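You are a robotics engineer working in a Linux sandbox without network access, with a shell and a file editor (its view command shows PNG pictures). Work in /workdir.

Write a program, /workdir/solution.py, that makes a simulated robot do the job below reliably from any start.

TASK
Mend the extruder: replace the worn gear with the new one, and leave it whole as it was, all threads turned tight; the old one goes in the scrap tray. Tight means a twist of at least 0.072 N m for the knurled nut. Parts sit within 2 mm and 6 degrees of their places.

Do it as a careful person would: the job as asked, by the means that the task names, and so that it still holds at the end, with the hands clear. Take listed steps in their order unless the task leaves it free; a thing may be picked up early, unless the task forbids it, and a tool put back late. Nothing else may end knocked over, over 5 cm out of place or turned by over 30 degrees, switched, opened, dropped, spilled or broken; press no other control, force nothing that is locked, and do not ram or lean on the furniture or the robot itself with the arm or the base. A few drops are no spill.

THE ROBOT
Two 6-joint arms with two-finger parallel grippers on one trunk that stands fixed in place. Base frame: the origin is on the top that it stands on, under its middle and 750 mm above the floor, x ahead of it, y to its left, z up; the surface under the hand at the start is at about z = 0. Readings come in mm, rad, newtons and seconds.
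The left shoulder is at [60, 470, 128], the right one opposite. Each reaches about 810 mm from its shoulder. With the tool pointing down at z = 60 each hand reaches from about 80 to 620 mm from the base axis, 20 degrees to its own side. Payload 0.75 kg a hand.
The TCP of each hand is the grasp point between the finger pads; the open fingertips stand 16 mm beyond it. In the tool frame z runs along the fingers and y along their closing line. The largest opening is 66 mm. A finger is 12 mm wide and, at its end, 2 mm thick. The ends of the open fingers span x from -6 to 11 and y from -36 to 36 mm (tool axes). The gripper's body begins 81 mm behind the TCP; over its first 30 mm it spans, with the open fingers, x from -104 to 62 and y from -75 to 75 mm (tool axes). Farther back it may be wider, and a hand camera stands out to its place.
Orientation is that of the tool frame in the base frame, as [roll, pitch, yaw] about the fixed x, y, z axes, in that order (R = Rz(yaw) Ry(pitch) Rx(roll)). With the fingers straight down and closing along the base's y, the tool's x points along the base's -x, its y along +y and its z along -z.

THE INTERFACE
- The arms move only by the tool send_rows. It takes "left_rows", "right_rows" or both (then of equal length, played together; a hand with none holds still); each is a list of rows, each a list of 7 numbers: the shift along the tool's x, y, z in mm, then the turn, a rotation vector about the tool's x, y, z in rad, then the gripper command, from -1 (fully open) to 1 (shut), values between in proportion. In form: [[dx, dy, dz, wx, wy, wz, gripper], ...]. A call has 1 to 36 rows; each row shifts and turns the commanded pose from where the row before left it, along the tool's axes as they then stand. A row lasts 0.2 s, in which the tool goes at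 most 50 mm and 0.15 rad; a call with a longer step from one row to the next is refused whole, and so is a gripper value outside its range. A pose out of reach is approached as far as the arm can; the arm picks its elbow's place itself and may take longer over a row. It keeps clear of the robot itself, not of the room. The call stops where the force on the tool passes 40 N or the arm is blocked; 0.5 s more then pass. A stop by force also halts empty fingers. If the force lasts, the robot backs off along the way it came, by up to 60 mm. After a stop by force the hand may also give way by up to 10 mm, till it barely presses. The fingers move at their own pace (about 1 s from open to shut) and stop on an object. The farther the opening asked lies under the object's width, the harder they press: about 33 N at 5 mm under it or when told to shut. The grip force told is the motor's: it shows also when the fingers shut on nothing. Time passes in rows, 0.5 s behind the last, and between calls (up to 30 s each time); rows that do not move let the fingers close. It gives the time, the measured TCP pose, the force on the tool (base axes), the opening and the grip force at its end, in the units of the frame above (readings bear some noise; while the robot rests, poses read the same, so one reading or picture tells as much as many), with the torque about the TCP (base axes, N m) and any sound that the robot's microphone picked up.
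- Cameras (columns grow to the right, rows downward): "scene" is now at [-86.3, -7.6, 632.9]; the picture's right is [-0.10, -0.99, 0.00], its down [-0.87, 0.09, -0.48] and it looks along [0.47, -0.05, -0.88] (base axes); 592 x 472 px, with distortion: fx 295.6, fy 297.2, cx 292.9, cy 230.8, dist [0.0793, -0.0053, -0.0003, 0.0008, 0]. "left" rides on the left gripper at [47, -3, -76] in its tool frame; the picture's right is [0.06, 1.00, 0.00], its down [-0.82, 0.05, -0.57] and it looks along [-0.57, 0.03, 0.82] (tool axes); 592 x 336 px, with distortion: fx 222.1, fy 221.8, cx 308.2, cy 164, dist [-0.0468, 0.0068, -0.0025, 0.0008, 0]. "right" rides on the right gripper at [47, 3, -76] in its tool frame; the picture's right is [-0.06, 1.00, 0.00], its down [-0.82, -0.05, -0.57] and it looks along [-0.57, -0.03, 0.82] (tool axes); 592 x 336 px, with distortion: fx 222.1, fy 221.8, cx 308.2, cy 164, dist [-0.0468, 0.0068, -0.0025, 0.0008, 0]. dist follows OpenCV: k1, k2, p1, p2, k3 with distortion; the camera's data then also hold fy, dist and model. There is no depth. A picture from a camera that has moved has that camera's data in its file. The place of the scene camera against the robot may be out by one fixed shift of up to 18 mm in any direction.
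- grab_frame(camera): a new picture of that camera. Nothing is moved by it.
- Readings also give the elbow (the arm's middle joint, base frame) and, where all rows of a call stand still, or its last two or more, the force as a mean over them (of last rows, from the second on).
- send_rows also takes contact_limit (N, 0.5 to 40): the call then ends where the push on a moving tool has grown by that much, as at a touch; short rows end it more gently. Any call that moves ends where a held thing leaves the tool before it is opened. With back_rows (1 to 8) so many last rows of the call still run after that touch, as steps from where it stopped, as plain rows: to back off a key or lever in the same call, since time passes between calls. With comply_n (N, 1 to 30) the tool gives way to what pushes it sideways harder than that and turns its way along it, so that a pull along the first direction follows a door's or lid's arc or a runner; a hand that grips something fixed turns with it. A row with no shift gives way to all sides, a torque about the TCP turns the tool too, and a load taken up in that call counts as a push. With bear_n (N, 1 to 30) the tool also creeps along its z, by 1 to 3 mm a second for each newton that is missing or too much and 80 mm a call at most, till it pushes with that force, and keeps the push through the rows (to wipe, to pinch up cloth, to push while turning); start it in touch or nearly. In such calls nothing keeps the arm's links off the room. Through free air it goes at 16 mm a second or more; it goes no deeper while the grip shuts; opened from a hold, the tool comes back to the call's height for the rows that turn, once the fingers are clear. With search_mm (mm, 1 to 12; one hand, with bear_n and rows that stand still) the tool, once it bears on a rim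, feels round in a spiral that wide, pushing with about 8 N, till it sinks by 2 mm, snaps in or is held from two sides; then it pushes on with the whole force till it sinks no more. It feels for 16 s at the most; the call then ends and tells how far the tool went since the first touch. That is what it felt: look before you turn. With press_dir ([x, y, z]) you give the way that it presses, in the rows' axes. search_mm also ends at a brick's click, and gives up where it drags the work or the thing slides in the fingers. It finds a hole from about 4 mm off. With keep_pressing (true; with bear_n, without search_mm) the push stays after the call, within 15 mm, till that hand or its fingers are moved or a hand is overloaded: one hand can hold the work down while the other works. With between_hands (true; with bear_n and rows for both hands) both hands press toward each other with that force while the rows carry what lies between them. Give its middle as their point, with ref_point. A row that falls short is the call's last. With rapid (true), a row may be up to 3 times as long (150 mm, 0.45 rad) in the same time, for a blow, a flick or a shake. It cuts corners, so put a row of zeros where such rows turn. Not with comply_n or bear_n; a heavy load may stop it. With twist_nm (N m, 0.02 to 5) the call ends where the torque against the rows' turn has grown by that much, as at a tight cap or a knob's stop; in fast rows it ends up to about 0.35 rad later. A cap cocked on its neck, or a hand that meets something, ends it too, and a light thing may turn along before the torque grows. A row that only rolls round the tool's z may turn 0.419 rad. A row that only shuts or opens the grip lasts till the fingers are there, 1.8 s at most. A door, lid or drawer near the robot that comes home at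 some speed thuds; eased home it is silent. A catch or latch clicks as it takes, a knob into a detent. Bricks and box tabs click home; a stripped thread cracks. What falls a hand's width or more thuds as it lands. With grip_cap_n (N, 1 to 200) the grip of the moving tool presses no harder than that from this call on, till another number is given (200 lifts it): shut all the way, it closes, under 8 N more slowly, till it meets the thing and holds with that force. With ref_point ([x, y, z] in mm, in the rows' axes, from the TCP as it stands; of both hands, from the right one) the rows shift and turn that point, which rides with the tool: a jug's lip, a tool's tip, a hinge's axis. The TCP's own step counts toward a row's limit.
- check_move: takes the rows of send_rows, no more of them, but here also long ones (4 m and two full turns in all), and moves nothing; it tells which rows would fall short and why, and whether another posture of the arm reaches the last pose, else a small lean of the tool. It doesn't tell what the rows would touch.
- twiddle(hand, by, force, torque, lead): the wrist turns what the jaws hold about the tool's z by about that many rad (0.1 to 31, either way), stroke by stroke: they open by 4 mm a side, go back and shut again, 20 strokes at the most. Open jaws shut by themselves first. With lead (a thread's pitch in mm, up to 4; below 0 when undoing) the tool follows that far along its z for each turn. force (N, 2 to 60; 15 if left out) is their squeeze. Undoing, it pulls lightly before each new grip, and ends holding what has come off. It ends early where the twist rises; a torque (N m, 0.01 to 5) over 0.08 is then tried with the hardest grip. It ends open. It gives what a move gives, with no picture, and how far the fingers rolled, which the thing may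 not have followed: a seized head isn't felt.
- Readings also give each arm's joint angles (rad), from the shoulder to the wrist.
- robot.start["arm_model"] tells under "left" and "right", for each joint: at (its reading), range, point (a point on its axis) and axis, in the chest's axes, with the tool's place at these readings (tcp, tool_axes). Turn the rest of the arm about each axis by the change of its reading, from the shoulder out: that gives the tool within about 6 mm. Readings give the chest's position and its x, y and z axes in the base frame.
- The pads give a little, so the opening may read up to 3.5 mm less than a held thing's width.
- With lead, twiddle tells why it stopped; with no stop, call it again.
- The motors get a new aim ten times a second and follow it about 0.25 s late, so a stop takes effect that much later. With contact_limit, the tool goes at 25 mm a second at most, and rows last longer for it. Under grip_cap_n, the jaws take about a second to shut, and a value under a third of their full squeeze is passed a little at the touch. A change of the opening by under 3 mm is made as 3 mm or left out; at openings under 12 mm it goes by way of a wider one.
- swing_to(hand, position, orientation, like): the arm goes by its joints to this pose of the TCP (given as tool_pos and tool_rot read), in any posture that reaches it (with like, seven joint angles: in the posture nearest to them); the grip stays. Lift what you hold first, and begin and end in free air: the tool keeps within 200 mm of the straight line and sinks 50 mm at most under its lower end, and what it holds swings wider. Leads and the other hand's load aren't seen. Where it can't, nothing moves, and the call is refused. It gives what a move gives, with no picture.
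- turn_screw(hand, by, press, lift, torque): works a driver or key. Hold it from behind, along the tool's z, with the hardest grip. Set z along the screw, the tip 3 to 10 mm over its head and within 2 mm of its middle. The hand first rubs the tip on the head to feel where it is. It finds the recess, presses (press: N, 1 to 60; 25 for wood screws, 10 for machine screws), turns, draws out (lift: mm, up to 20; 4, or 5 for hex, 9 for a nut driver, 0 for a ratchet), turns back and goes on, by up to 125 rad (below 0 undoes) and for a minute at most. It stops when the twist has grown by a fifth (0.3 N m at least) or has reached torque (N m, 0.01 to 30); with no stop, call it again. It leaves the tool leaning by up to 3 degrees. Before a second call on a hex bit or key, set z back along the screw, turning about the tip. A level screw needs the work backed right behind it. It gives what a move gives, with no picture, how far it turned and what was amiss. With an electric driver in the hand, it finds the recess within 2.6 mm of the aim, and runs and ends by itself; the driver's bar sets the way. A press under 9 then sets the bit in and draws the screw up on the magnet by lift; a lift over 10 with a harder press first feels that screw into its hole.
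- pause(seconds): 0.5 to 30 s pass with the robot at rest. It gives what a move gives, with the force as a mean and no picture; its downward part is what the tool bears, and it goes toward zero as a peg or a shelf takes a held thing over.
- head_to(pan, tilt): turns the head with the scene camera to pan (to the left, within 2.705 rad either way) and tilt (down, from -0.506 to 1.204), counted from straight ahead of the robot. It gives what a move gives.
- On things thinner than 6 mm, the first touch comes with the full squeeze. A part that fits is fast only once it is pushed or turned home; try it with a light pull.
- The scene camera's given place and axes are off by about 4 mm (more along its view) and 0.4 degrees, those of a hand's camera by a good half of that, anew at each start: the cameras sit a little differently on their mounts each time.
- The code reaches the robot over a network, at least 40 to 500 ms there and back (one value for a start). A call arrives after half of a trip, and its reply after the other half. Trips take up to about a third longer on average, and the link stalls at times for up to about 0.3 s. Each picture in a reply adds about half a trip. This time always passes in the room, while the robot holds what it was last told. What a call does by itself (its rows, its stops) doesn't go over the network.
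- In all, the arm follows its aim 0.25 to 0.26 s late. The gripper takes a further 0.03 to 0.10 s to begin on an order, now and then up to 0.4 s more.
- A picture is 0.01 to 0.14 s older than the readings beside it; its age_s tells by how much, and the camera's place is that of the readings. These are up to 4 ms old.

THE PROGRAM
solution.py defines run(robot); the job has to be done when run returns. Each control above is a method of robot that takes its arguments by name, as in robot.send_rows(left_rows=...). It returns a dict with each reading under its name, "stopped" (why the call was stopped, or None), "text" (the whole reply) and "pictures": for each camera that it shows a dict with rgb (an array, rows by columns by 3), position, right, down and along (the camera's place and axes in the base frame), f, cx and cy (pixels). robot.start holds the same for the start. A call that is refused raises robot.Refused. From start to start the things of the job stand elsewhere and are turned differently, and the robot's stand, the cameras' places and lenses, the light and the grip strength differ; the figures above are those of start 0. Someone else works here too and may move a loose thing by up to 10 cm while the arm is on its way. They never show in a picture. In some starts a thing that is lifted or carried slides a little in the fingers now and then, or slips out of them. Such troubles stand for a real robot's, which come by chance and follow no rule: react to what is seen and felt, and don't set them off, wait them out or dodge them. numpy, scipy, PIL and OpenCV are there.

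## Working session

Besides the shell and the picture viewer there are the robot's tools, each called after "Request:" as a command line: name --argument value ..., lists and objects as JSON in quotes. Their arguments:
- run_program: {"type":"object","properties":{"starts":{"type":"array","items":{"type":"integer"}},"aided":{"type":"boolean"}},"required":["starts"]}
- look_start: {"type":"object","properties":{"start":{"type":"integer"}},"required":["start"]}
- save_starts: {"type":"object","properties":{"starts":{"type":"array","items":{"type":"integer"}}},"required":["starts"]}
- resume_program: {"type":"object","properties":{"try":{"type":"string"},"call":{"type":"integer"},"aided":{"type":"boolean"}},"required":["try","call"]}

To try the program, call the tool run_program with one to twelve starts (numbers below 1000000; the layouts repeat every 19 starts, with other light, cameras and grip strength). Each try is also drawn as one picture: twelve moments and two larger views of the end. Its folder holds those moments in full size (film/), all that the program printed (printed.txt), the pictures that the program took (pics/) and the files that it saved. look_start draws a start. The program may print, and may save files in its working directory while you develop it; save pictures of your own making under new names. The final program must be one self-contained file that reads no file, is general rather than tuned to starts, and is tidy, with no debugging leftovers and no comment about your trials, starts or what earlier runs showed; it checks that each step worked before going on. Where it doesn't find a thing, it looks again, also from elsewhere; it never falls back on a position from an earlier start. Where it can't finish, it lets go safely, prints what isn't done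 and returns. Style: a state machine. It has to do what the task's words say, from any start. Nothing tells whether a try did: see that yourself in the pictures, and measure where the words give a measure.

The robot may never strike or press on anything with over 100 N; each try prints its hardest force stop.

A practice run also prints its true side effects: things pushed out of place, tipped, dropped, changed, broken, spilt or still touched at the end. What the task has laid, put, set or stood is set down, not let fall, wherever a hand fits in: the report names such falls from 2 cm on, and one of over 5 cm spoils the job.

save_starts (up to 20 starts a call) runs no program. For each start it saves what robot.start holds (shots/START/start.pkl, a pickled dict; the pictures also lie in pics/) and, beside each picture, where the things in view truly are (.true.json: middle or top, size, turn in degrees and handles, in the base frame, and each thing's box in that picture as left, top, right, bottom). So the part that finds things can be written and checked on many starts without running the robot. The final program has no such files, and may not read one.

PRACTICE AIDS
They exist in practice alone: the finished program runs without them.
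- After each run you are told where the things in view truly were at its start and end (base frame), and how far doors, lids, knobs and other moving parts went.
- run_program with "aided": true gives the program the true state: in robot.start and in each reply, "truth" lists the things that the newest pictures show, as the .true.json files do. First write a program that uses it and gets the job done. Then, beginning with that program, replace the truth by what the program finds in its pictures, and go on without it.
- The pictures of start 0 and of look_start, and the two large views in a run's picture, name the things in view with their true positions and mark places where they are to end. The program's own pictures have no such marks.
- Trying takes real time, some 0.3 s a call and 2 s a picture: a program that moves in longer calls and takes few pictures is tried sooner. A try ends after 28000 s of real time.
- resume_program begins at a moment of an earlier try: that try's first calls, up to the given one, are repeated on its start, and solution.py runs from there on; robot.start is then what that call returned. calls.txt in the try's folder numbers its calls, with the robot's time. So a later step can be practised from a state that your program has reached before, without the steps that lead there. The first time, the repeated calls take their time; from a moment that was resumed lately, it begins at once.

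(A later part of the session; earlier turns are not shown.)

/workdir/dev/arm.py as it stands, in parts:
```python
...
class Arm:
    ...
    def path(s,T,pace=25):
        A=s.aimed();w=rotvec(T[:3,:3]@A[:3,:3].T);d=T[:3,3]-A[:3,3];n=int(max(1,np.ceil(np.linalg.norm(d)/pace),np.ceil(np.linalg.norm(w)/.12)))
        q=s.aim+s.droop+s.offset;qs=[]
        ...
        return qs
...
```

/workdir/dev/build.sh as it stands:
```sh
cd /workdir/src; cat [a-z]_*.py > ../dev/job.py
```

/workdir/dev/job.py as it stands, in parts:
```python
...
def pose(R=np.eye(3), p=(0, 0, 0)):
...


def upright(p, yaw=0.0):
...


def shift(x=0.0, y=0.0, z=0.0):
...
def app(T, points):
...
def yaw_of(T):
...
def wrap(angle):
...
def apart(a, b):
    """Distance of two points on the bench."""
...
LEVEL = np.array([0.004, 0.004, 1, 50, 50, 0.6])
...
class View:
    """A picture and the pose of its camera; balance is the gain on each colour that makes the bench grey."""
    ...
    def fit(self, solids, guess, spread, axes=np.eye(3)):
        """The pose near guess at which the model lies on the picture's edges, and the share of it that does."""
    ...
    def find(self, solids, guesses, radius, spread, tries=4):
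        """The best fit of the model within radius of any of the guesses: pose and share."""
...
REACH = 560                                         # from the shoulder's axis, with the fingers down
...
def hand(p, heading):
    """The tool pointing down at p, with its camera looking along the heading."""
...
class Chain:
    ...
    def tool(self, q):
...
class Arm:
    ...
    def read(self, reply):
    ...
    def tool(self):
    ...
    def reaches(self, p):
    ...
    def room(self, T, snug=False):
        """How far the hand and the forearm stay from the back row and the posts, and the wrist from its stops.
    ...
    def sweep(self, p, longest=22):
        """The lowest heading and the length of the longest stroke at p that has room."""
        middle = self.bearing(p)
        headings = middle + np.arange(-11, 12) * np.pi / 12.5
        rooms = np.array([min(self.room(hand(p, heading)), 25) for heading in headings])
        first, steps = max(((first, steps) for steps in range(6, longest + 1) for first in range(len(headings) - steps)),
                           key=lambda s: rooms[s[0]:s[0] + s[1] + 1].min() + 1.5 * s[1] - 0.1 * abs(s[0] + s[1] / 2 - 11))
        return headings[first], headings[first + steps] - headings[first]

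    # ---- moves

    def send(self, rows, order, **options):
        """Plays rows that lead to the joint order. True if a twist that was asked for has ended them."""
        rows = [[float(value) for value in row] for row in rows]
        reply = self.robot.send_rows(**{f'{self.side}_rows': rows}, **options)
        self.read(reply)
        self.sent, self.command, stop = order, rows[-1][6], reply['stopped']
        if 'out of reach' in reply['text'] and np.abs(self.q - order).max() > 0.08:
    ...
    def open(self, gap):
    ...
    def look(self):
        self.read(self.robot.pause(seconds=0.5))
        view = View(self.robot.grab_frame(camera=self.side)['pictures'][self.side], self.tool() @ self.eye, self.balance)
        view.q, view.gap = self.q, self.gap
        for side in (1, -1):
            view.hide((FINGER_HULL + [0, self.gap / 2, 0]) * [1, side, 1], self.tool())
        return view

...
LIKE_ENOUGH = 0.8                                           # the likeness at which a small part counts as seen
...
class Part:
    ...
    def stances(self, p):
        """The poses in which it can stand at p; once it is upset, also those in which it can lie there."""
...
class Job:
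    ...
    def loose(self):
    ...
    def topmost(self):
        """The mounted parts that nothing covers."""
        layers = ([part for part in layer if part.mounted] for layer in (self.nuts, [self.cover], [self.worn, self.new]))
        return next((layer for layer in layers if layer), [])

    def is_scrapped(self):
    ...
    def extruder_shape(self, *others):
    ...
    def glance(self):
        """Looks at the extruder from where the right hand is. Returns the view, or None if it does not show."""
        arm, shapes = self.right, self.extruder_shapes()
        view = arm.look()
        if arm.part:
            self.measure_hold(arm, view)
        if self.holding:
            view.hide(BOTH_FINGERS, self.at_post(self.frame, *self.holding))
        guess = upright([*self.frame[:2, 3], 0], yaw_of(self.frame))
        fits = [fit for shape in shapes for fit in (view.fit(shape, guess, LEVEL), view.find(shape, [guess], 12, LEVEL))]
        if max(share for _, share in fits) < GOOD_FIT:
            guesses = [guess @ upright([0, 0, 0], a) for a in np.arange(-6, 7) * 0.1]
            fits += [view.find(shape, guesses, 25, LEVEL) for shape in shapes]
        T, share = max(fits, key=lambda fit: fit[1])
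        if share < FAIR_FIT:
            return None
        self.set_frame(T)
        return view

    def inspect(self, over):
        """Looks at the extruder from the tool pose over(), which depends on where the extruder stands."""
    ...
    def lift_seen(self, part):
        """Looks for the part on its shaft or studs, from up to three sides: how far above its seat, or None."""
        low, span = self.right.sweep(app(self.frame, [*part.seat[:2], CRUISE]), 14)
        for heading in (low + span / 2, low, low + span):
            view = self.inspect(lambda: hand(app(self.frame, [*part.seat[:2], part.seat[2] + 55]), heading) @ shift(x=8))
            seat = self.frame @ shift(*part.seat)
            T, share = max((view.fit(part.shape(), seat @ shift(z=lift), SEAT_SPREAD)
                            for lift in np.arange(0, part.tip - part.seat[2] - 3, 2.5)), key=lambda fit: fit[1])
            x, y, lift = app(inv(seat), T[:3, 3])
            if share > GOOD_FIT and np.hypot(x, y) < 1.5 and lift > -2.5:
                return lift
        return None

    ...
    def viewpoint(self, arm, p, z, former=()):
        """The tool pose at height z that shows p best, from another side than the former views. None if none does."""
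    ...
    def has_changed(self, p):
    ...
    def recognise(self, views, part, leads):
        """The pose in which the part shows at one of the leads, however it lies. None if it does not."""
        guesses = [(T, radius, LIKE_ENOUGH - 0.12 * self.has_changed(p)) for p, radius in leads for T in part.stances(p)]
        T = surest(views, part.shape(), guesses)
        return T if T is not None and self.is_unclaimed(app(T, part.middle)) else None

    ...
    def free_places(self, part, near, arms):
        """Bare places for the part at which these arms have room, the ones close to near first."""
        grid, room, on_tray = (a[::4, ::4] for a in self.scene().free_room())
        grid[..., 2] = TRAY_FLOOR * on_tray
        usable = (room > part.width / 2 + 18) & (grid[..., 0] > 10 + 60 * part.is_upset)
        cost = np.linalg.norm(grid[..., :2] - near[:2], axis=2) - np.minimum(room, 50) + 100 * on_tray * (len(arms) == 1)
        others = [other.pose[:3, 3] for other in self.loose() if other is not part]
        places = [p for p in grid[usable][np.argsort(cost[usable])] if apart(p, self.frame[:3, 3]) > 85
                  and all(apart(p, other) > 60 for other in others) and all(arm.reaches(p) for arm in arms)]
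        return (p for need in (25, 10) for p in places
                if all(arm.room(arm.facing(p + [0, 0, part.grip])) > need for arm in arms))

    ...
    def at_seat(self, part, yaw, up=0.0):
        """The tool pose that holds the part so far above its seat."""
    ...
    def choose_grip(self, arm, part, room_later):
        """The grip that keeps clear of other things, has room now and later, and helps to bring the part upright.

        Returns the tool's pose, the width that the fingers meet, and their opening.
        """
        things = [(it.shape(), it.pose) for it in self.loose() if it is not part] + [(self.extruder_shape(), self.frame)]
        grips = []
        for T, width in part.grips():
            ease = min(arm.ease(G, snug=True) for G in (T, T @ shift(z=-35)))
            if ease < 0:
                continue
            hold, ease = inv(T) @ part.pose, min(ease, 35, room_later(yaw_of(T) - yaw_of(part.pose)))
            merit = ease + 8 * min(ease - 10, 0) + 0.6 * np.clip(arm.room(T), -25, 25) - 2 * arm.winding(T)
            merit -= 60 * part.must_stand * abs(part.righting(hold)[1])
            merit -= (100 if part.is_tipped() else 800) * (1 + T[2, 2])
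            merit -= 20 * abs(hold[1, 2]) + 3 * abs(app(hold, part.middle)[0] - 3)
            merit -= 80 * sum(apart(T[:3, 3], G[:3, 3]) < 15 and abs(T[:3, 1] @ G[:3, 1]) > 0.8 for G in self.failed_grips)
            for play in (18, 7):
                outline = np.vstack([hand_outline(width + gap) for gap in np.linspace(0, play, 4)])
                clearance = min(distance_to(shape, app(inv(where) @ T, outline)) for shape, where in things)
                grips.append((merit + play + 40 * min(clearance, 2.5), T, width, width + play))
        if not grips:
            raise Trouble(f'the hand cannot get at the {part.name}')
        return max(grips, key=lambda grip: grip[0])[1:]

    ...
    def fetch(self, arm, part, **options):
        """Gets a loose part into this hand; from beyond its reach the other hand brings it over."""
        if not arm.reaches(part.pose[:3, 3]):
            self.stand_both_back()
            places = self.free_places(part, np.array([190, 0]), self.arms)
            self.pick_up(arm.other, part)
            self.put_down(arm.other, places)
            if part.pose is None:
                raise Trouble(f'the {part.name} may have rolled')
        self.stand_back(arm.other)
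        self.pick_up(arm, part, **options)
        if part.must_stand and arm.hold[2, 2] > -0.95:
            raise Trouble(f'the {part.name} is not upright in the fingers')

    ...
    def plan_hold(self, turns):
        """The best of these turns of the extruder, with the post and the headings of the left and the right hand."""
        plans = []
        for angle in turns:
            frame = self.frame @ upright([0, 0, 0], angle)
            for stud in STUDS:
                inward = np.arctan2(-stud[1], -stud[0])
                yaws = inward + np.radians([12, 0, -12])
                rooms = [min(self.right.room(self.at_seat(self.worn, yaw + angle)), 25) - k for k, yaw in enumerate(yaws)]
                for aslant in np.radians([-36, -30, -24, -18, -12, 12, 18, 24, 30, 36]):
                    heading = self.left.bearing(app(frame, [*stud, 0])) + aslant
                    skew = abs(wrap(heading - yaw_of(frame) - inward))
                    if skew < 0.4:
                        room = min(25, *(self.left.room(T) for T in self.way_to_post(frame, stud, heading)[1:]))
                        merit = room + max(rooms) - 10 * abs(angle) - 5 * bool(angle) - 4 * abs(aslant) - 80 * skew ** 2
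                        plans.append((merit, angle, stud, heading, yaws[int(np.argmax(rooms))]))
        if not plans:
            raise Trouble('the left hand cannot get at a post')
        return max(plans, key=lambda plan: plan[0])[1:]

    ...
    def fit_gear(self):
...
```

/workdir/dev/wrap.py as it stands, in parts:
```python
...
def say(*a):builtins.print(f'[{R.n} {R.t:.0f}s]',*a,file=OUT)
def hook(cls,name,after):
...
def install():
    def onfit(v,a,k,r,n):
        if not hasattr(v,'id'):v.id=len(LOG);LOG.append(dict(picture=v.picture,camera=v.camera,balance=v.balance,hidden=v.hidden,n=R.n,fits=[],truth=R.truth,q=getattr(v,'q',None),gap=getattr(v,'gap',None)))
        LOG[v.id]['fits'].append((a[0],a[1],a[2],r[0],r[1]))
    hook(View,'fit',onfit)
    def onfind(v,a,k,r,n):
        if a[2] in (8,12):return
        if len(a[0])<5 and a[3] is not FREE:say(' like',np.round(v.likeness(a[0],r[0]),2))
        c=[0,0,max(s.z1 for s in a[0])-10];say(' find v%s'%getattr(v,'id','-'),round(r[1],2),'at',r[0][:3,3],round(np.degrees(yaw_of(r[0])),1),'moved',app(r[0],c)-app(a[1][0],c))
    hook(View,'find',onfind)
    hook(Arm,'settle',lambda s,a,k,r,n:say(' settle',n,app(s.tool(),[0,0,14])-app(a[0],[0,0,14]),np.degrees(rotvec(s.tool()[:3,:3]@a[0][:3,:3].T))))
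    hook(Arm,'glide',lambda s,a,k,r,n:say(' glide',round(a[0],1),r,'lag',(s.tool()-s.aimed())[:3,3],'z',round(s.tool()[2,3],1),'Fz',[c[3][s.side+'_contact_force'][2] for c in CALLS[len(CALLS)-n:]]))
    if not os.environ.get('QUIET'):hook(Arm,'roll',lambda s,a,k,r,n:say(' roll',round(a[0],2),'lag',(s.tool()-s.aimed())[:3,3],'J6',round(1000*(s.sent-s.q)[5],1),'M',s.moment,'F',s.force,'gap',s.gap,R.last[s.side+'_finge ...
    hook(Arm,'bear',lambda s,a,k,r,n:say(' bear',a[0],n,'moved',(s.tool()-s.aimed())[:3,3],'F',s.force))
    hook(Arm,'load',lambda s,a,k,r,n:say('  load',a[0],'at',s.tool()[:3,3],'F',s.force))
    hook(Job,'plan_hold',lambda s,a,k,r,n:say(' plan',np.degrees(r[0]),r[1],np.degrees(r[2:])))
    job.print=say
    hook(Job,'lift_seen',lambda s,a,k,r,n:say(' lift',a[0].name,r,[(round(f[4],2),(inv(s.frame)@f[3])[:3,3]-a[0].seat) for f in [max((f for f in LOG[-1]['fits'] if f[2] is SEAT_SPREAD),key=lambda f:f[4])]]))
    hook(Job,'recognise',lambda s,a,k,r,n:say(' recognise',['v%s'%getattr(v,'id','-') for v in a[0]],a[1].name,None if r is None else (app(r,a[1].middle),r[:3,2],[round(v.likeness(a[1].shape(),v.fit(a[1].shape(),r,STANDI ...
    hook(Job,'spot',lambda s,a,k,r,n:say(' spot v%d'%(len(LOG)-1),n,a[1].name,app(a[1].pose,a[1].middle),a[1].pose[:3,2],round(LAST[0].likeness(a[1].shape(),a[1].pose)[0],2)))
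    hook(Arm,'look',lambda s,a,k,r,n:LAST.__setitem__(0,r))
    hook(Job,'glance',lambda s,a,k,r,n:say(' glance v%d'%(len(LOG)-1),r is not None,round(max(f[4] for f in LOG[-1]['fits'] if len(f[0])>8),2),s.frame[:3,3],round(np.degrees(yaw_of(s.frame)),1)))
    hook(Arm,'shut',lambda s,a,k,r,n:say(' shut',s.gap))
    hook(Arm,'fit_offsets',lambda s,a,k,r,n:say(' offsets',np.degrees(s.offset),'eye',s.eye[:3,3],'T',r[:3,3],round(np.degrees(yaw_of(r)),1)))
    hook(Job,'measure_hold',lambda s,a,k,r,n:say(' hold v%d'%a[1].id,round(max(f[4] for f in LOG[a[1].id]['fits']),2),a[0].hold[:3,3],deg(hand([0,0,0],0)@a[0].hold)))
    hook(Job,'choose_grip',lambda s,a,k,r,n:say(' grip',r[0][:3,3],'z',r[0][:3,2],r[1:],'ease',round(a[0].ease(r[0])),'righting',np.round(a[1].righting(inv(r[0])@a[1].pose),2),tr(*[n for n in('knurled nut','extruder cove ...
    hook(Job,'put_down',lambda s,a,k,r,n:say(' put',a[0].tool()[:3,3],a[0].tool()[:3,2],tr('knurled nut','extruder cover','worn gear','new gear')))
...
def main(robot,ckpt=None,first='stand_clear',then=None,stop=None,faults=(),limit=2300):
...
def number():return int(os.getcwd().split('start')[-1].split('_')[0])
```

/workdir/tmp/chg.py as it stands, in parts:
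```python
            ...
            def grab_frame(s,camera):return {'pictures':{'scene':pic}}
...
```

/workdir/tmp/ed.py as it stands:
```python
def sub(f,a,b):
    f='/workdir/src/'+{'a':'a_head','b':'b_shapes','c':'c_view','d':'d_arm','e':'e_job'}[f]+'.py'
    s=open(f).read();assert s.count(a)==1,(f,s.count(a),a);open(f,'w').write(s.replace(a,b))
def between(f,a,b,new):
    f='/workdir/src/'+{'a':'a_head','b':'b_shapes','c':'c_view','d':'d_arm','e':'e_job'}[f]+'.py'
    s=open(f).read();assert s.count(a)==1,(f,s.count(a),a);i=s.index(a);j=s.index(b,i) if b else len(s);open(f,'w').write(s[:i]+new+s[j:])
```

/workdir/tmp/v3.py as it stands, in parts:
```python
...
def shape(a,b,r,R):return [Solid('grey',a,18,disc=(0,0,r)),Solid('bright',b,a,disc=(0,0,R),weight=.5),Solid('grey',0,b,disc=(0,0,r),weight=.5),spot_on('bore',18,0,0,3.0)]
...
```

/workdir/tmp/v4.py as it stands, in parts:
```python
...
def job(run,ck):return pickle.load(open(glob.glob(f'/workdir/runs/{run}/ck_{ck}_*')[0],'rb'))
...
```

```bash
cd /workdir/tmp; python3 - <<'EOF'
from ed import *
between('d',"        first, steps = max(((first, steps)","    # ---- moves","""
        def merit(ends):
            first, last = ends
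            return rooms[first:last + 1].min() + 1.5 * (last - first) - 0.05 * abs(first + last - 22)

        spans = [(first, first + steps) for steps in range(6, longest + 1) for first in range(len(headings) - steps)]
        first, last = max(spans, key=merit)
        return headings[first], headings[last] - headings[first]

""")
sub('d',"""        view = View(self.robot.grab_frame(camera=self.side)['pictures'][self.side], self.tool() @ self.eye, self.balance)
""","""        picture = self.robot.grab_frame(camera=self.side)['pictures'][self.side]
        view = View(picture, self.tool() @ self.eye, self.balance)
""")
sub('e',"""        layers = ([part for part in layer if part.mounted] for layer in (self.nuts, [self.cover], [self.worn, self.new]))
        return next((layer for layer in layers if layer), [])
""","""        layers = self.nuts, [self.cover], [self.worn, self.new]
        return next(filter(None, ([part for part in layer if part.mounted] for layer in layers)), [])
""")
sub('e',"""        fits = [fit for shape in shapes for fit in (view.fit(shape, guess, LEVEL), view.find(shape, [guess], 12, LEVEL))]
""","""        fits = [view.fit(shape, guess, LEVEL) for shape in shapes]
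        fits += [view.find(shape, [guess], 12, LEVEL) for shape in shapes]
""")
sub('e',"""            view = self.inspect(lambda: hand(app(self.frame, [*part.seat[:2], part.seat[2] + 55]), heading) @ shift(x=8))
""","""            view = self.inspect(lambda: hand(app(self.frame, part.seat + [0, 0, 55]), heading) @ shift(x=8))
""")
sub('e',"""        guesses = [(T, radius, LIKE_ENOUGH - 0.12 * self.has_changed(p)) for p, radius in leads for T in part.stances(p)]
""","""        guesses = [(T, radius, LIKE_ENOUGH - 0.12 * self.has_changed(p))
                   for p, radius in leads for T in part.stances(p)]
""")
sub('e',"""        cost = np.linalg.norm(grid[..., :2] - near[:2], axis=2) - np.minimum(room, 50) + 100 * on_tray * (len(arms) == 1)
""","""        cost = np.linalg.norm(grid[..., :2] - near[:2], axis=2) - np.minimum(room, 50)
        cost += 100 * on_tray * (len(arms) == 1)
""")
sub('e',"""        things = [(it.shape(), it.pose) for it in self.loose() if it is not part] + [(self.extruder_shape(), self.frame)]
""","""        things = [(other.shape(), other.pose) for other in self.loose() if other is not part]
        things.append((self.extruder_shape(), self.frame))
""")
sub('e',"""            merit -= 80 * sum(apart(T[:3, 3], G[:3, 3]) < 15 and abs(T[:3, 1] @ G[:3, 1]) > 0.8 for G in self.failed_grips)
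""","""            merit -= 80 * sum(apart(T[:3, 3], G[:3, 3]) < 15 and abs(T[:3, 1] @ G[:3, 1]) > 0.8
                              for G in self.failed_grips)
""")
sub('e',"""                rooms = [min(self.right.room(self.at_seat(self.worn, yaw + angle)), 25) - k for k, yaw in enumerate(yaws)]
""","""                rooms = [min(self.right.room(self.at_seat(self.worn, yaw + angle)), 25) - k
                         for k, yaw in enumerate(yaws)]
""")
EOF
cd ..; sh dev/build.sh; cd tmp; python3 smoke.py; cat > g1.py <<'EOF'
from v4 import *
import time
def load(run,ck):
    j=job(run,ck);j.changes=[]
    for a in (j.left,j.right):a.shoulder=a.chain.points[1]
    return j
if __name__=='__main__':
  j=load('041_start60','*fit_gear.pkl'[:0]+str(sorted(int(f.split('ck_')[1].split('_')[0]) for f in glob.glob('/workdir/runs/041_start60/ck_*fit_gear*'))[0]))
  for p in ([213,129,4],[234,60,4],[245,-60,0],[260,-60,0],[275,-100,0],[100,-100,0],[20,-80,0],[150,-330,0],[60,-330,0],[-30,-200,0]):
    for part in (j.new,j.cover):
        part.pose=upright(p,0.3);t=time.time();vp=j.viewpoint(j.right,app(part.pose,part.middle),59);t1=time.time()-t
        try:T,w,g=j.choose_grip(j.right,part,lambda y:np.inf);print(p,part.name,'vp',None if vp is None else (vp[:3,3].round(),round(np.degrees(yaw_of(vp)))),T[:3,3],T[:3,2],w,g,round(t1,2),round(time.time()-t,2))
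        except Trouble as e:print(p,part.name,e)
        part.pose=None
EOF
python3 g1.py
```

```text
undefined set()
attrs set()
unused {'__init__', 'run', 'moment'}
long lines []
[213, 129, 4] new gear vp (array([197.,  71.,  59.]), 75) [207.82 123.41  19.01] [ 0.34  0.37 -0.87] 18 36 0.01 0.14
[213, 129, 4] cover vp (array([197.,  71.,  59.]), 75) [203.26 125.99  18.86] [ 0.48  0.15 -0.87] 42 60 0.01 0.03
[234, 60, 4] new gear vp (array([234.,  60.,  59.]), 180) [232.    59.92  29.5 ] [ 0.  0. -1.] 18 36 0.01 0.34
[234, 60, 4] cover vp (array([234.,  60.,  59.]), 180) [230.56  58.94  20.3 ] [ 0.  0. -1.] 42 60 0.01 0.06
[245, -60, 0] new gear vp (array([245., -60.,  59.]), 180) [238.26 -56.44  15.01] [ 0.44 -0.23 -0.87] 18 36 0.01 0.27
[245, -60, 0] cover vp (array([245., -60.,  59.]), 180) [235.26 -63.01  14.86] [ 0.48  0.15 -0.87] 42 60 0.01 0.07
[260, -60, 0] new gear vp (array([240., -95.,  59.]), 60) [252.38 -60.29  15.01] [ 0.5   0.02 -0.87] 18 36 0.02 0.23
[260, -60, 0] cover vp (array([240., -95.,  59.]), 60) [250.26 -63.01  14.86] [ 0.48  0.15 -0.87] 42 60 0.02 0.05
[275, -100, 0] new gear vp (array([ 275., -140.,  135.]), 90) [268.26 -96.44  15.01] [ 0.44 -0.23 -0.87] 18 36 0.02 0.18
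[275, -100, 0] cover vp (array([ 275., -140.,  135.]), 90) [ 265.26 -103.01   14.86] [ 0.48  0.15 -0.87] 42 60 0.02 0.06
[100, -100, 0] new gear vp (array([ 100., -100.,   59.]), -15) [ 101.95 -100.44   25.5 ] [ 0.  0. -1.] 18 36 0.01 0.65
[100, -100, 0] cover vp (array([ 100., -100.,   59.]), -15) [ 101.06 -103.44   16.3 ] [ 0.  0. -1.] 42 60 0.01 0.14
[20, -80, 0] new gear vp (array([ -22., -122.,   59.]), 45) [ 14.82 -85.59  15.01] [ 0.34  0.37 -0.87] 18 36 0.02 0.26
[20, -80, 0] cover vp (array([ -22., -122.,   59.]), 45) [ 10.26 -83.01  14.86] [ 0.48  0.15 -0.87] 42 60 0.02 0.06
[150, -330, 0] new gear vp (array([ 145., -311.,   59.]), -75) [ 149.92 -328.     25.5 ] [ 0.  0. -1.] 18 36 0.01 0.63
[150, -330, 0] cover vp (array([ 145., -311.,   59.]), -75) [ 153.44 -328.94   16.3 ] [ 0.  0. -1.] 42 60 0.01 0.09
[60, -330, 0] new gear vp (array([   8., -300.,   59.]), -30) [  65.18 -324.41   15.01] [-0.34 -0.37 -0.87] 18 36 0.01 0.25
[60, -330, 0] cover vp (array([   8., -300.,   59.]), -30) [  56.99 -320.26   14.86] [ 0.15 -0.48 -0.87] 42 60 0.01 0.07
[-30, -200, 0] new gear vp (array([ -30., -200.,   59.]), 45) [ -28.64 -198.53   25.5 ] [ 0.  0. -1.] 18 36 0.01 0.86
[-30, -200, 0] cover vp (array([ -30., -200.,   59.]), 45) [ -26.56 -198.94   16.3 ] [ 0.  0. -1.] 42 60 0.01 0.13
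```

```bash
cd /workdir/tmp; python3 - <<'EOF'
from ed import *
sub('e',"        if not arm.reaches(part.pose[:3, 3]):\n","        if apart(part.pose[:3, 3], arm.shoulder) > REACH:\n")
EOF
cd ..; sh dev/build.sh; python3 - <<'EOF'
s=open('/workdir/dev/wrap.py').read()
s=s.replace("    hook(Arm,'shut',","    hook(Job,'likely_places',lambda s,a,k,r,n:say(' places',[np.int32(p[:2]).tolist() for p in r[:12]]))\n    hook(Arm,'shut',")
open('/workdir/dev/wrap.py','w').write(s)
EOF
cat > solution.py <<'EOF'
import sys,os;sys.path.insert(0,'/workdir/dev')
import wrap as W
D,F='drop','fool'
FAULTS={50:[(D,2,1,0,0),(D,4,1,.4,50)],
51:[(D,0,1,.7,60),(D,2,2,1,0)],
52:[(D,3,1,0,0),(D,1,2,1,0)],
53:[(D,4,1,1,0),(D,0,2,.8,0)],
54:[(D,1,1,.25,0),(D,3,2,.5,0)],
57:[(D,3,1,.3,0),(D,0,2,.5,50)],
58:[(D,4,1,.6,30),(D,1,2,.9,0)],
62:[(D,0,1,0,0),(D,3,1,.5,0)],
63:[(D,1,1,.3,0),(D,4,1,.7,0)],
64:[(D,2,1,.3,0),(D,1,2,.5,0)]}
def run(robot): W.main(robot,faults=FAULTS.get(W.number(),()))
EOF
rm -rf tmp/src_v6; cp -r src tmp/src_v6
```

```text
(no output)
```

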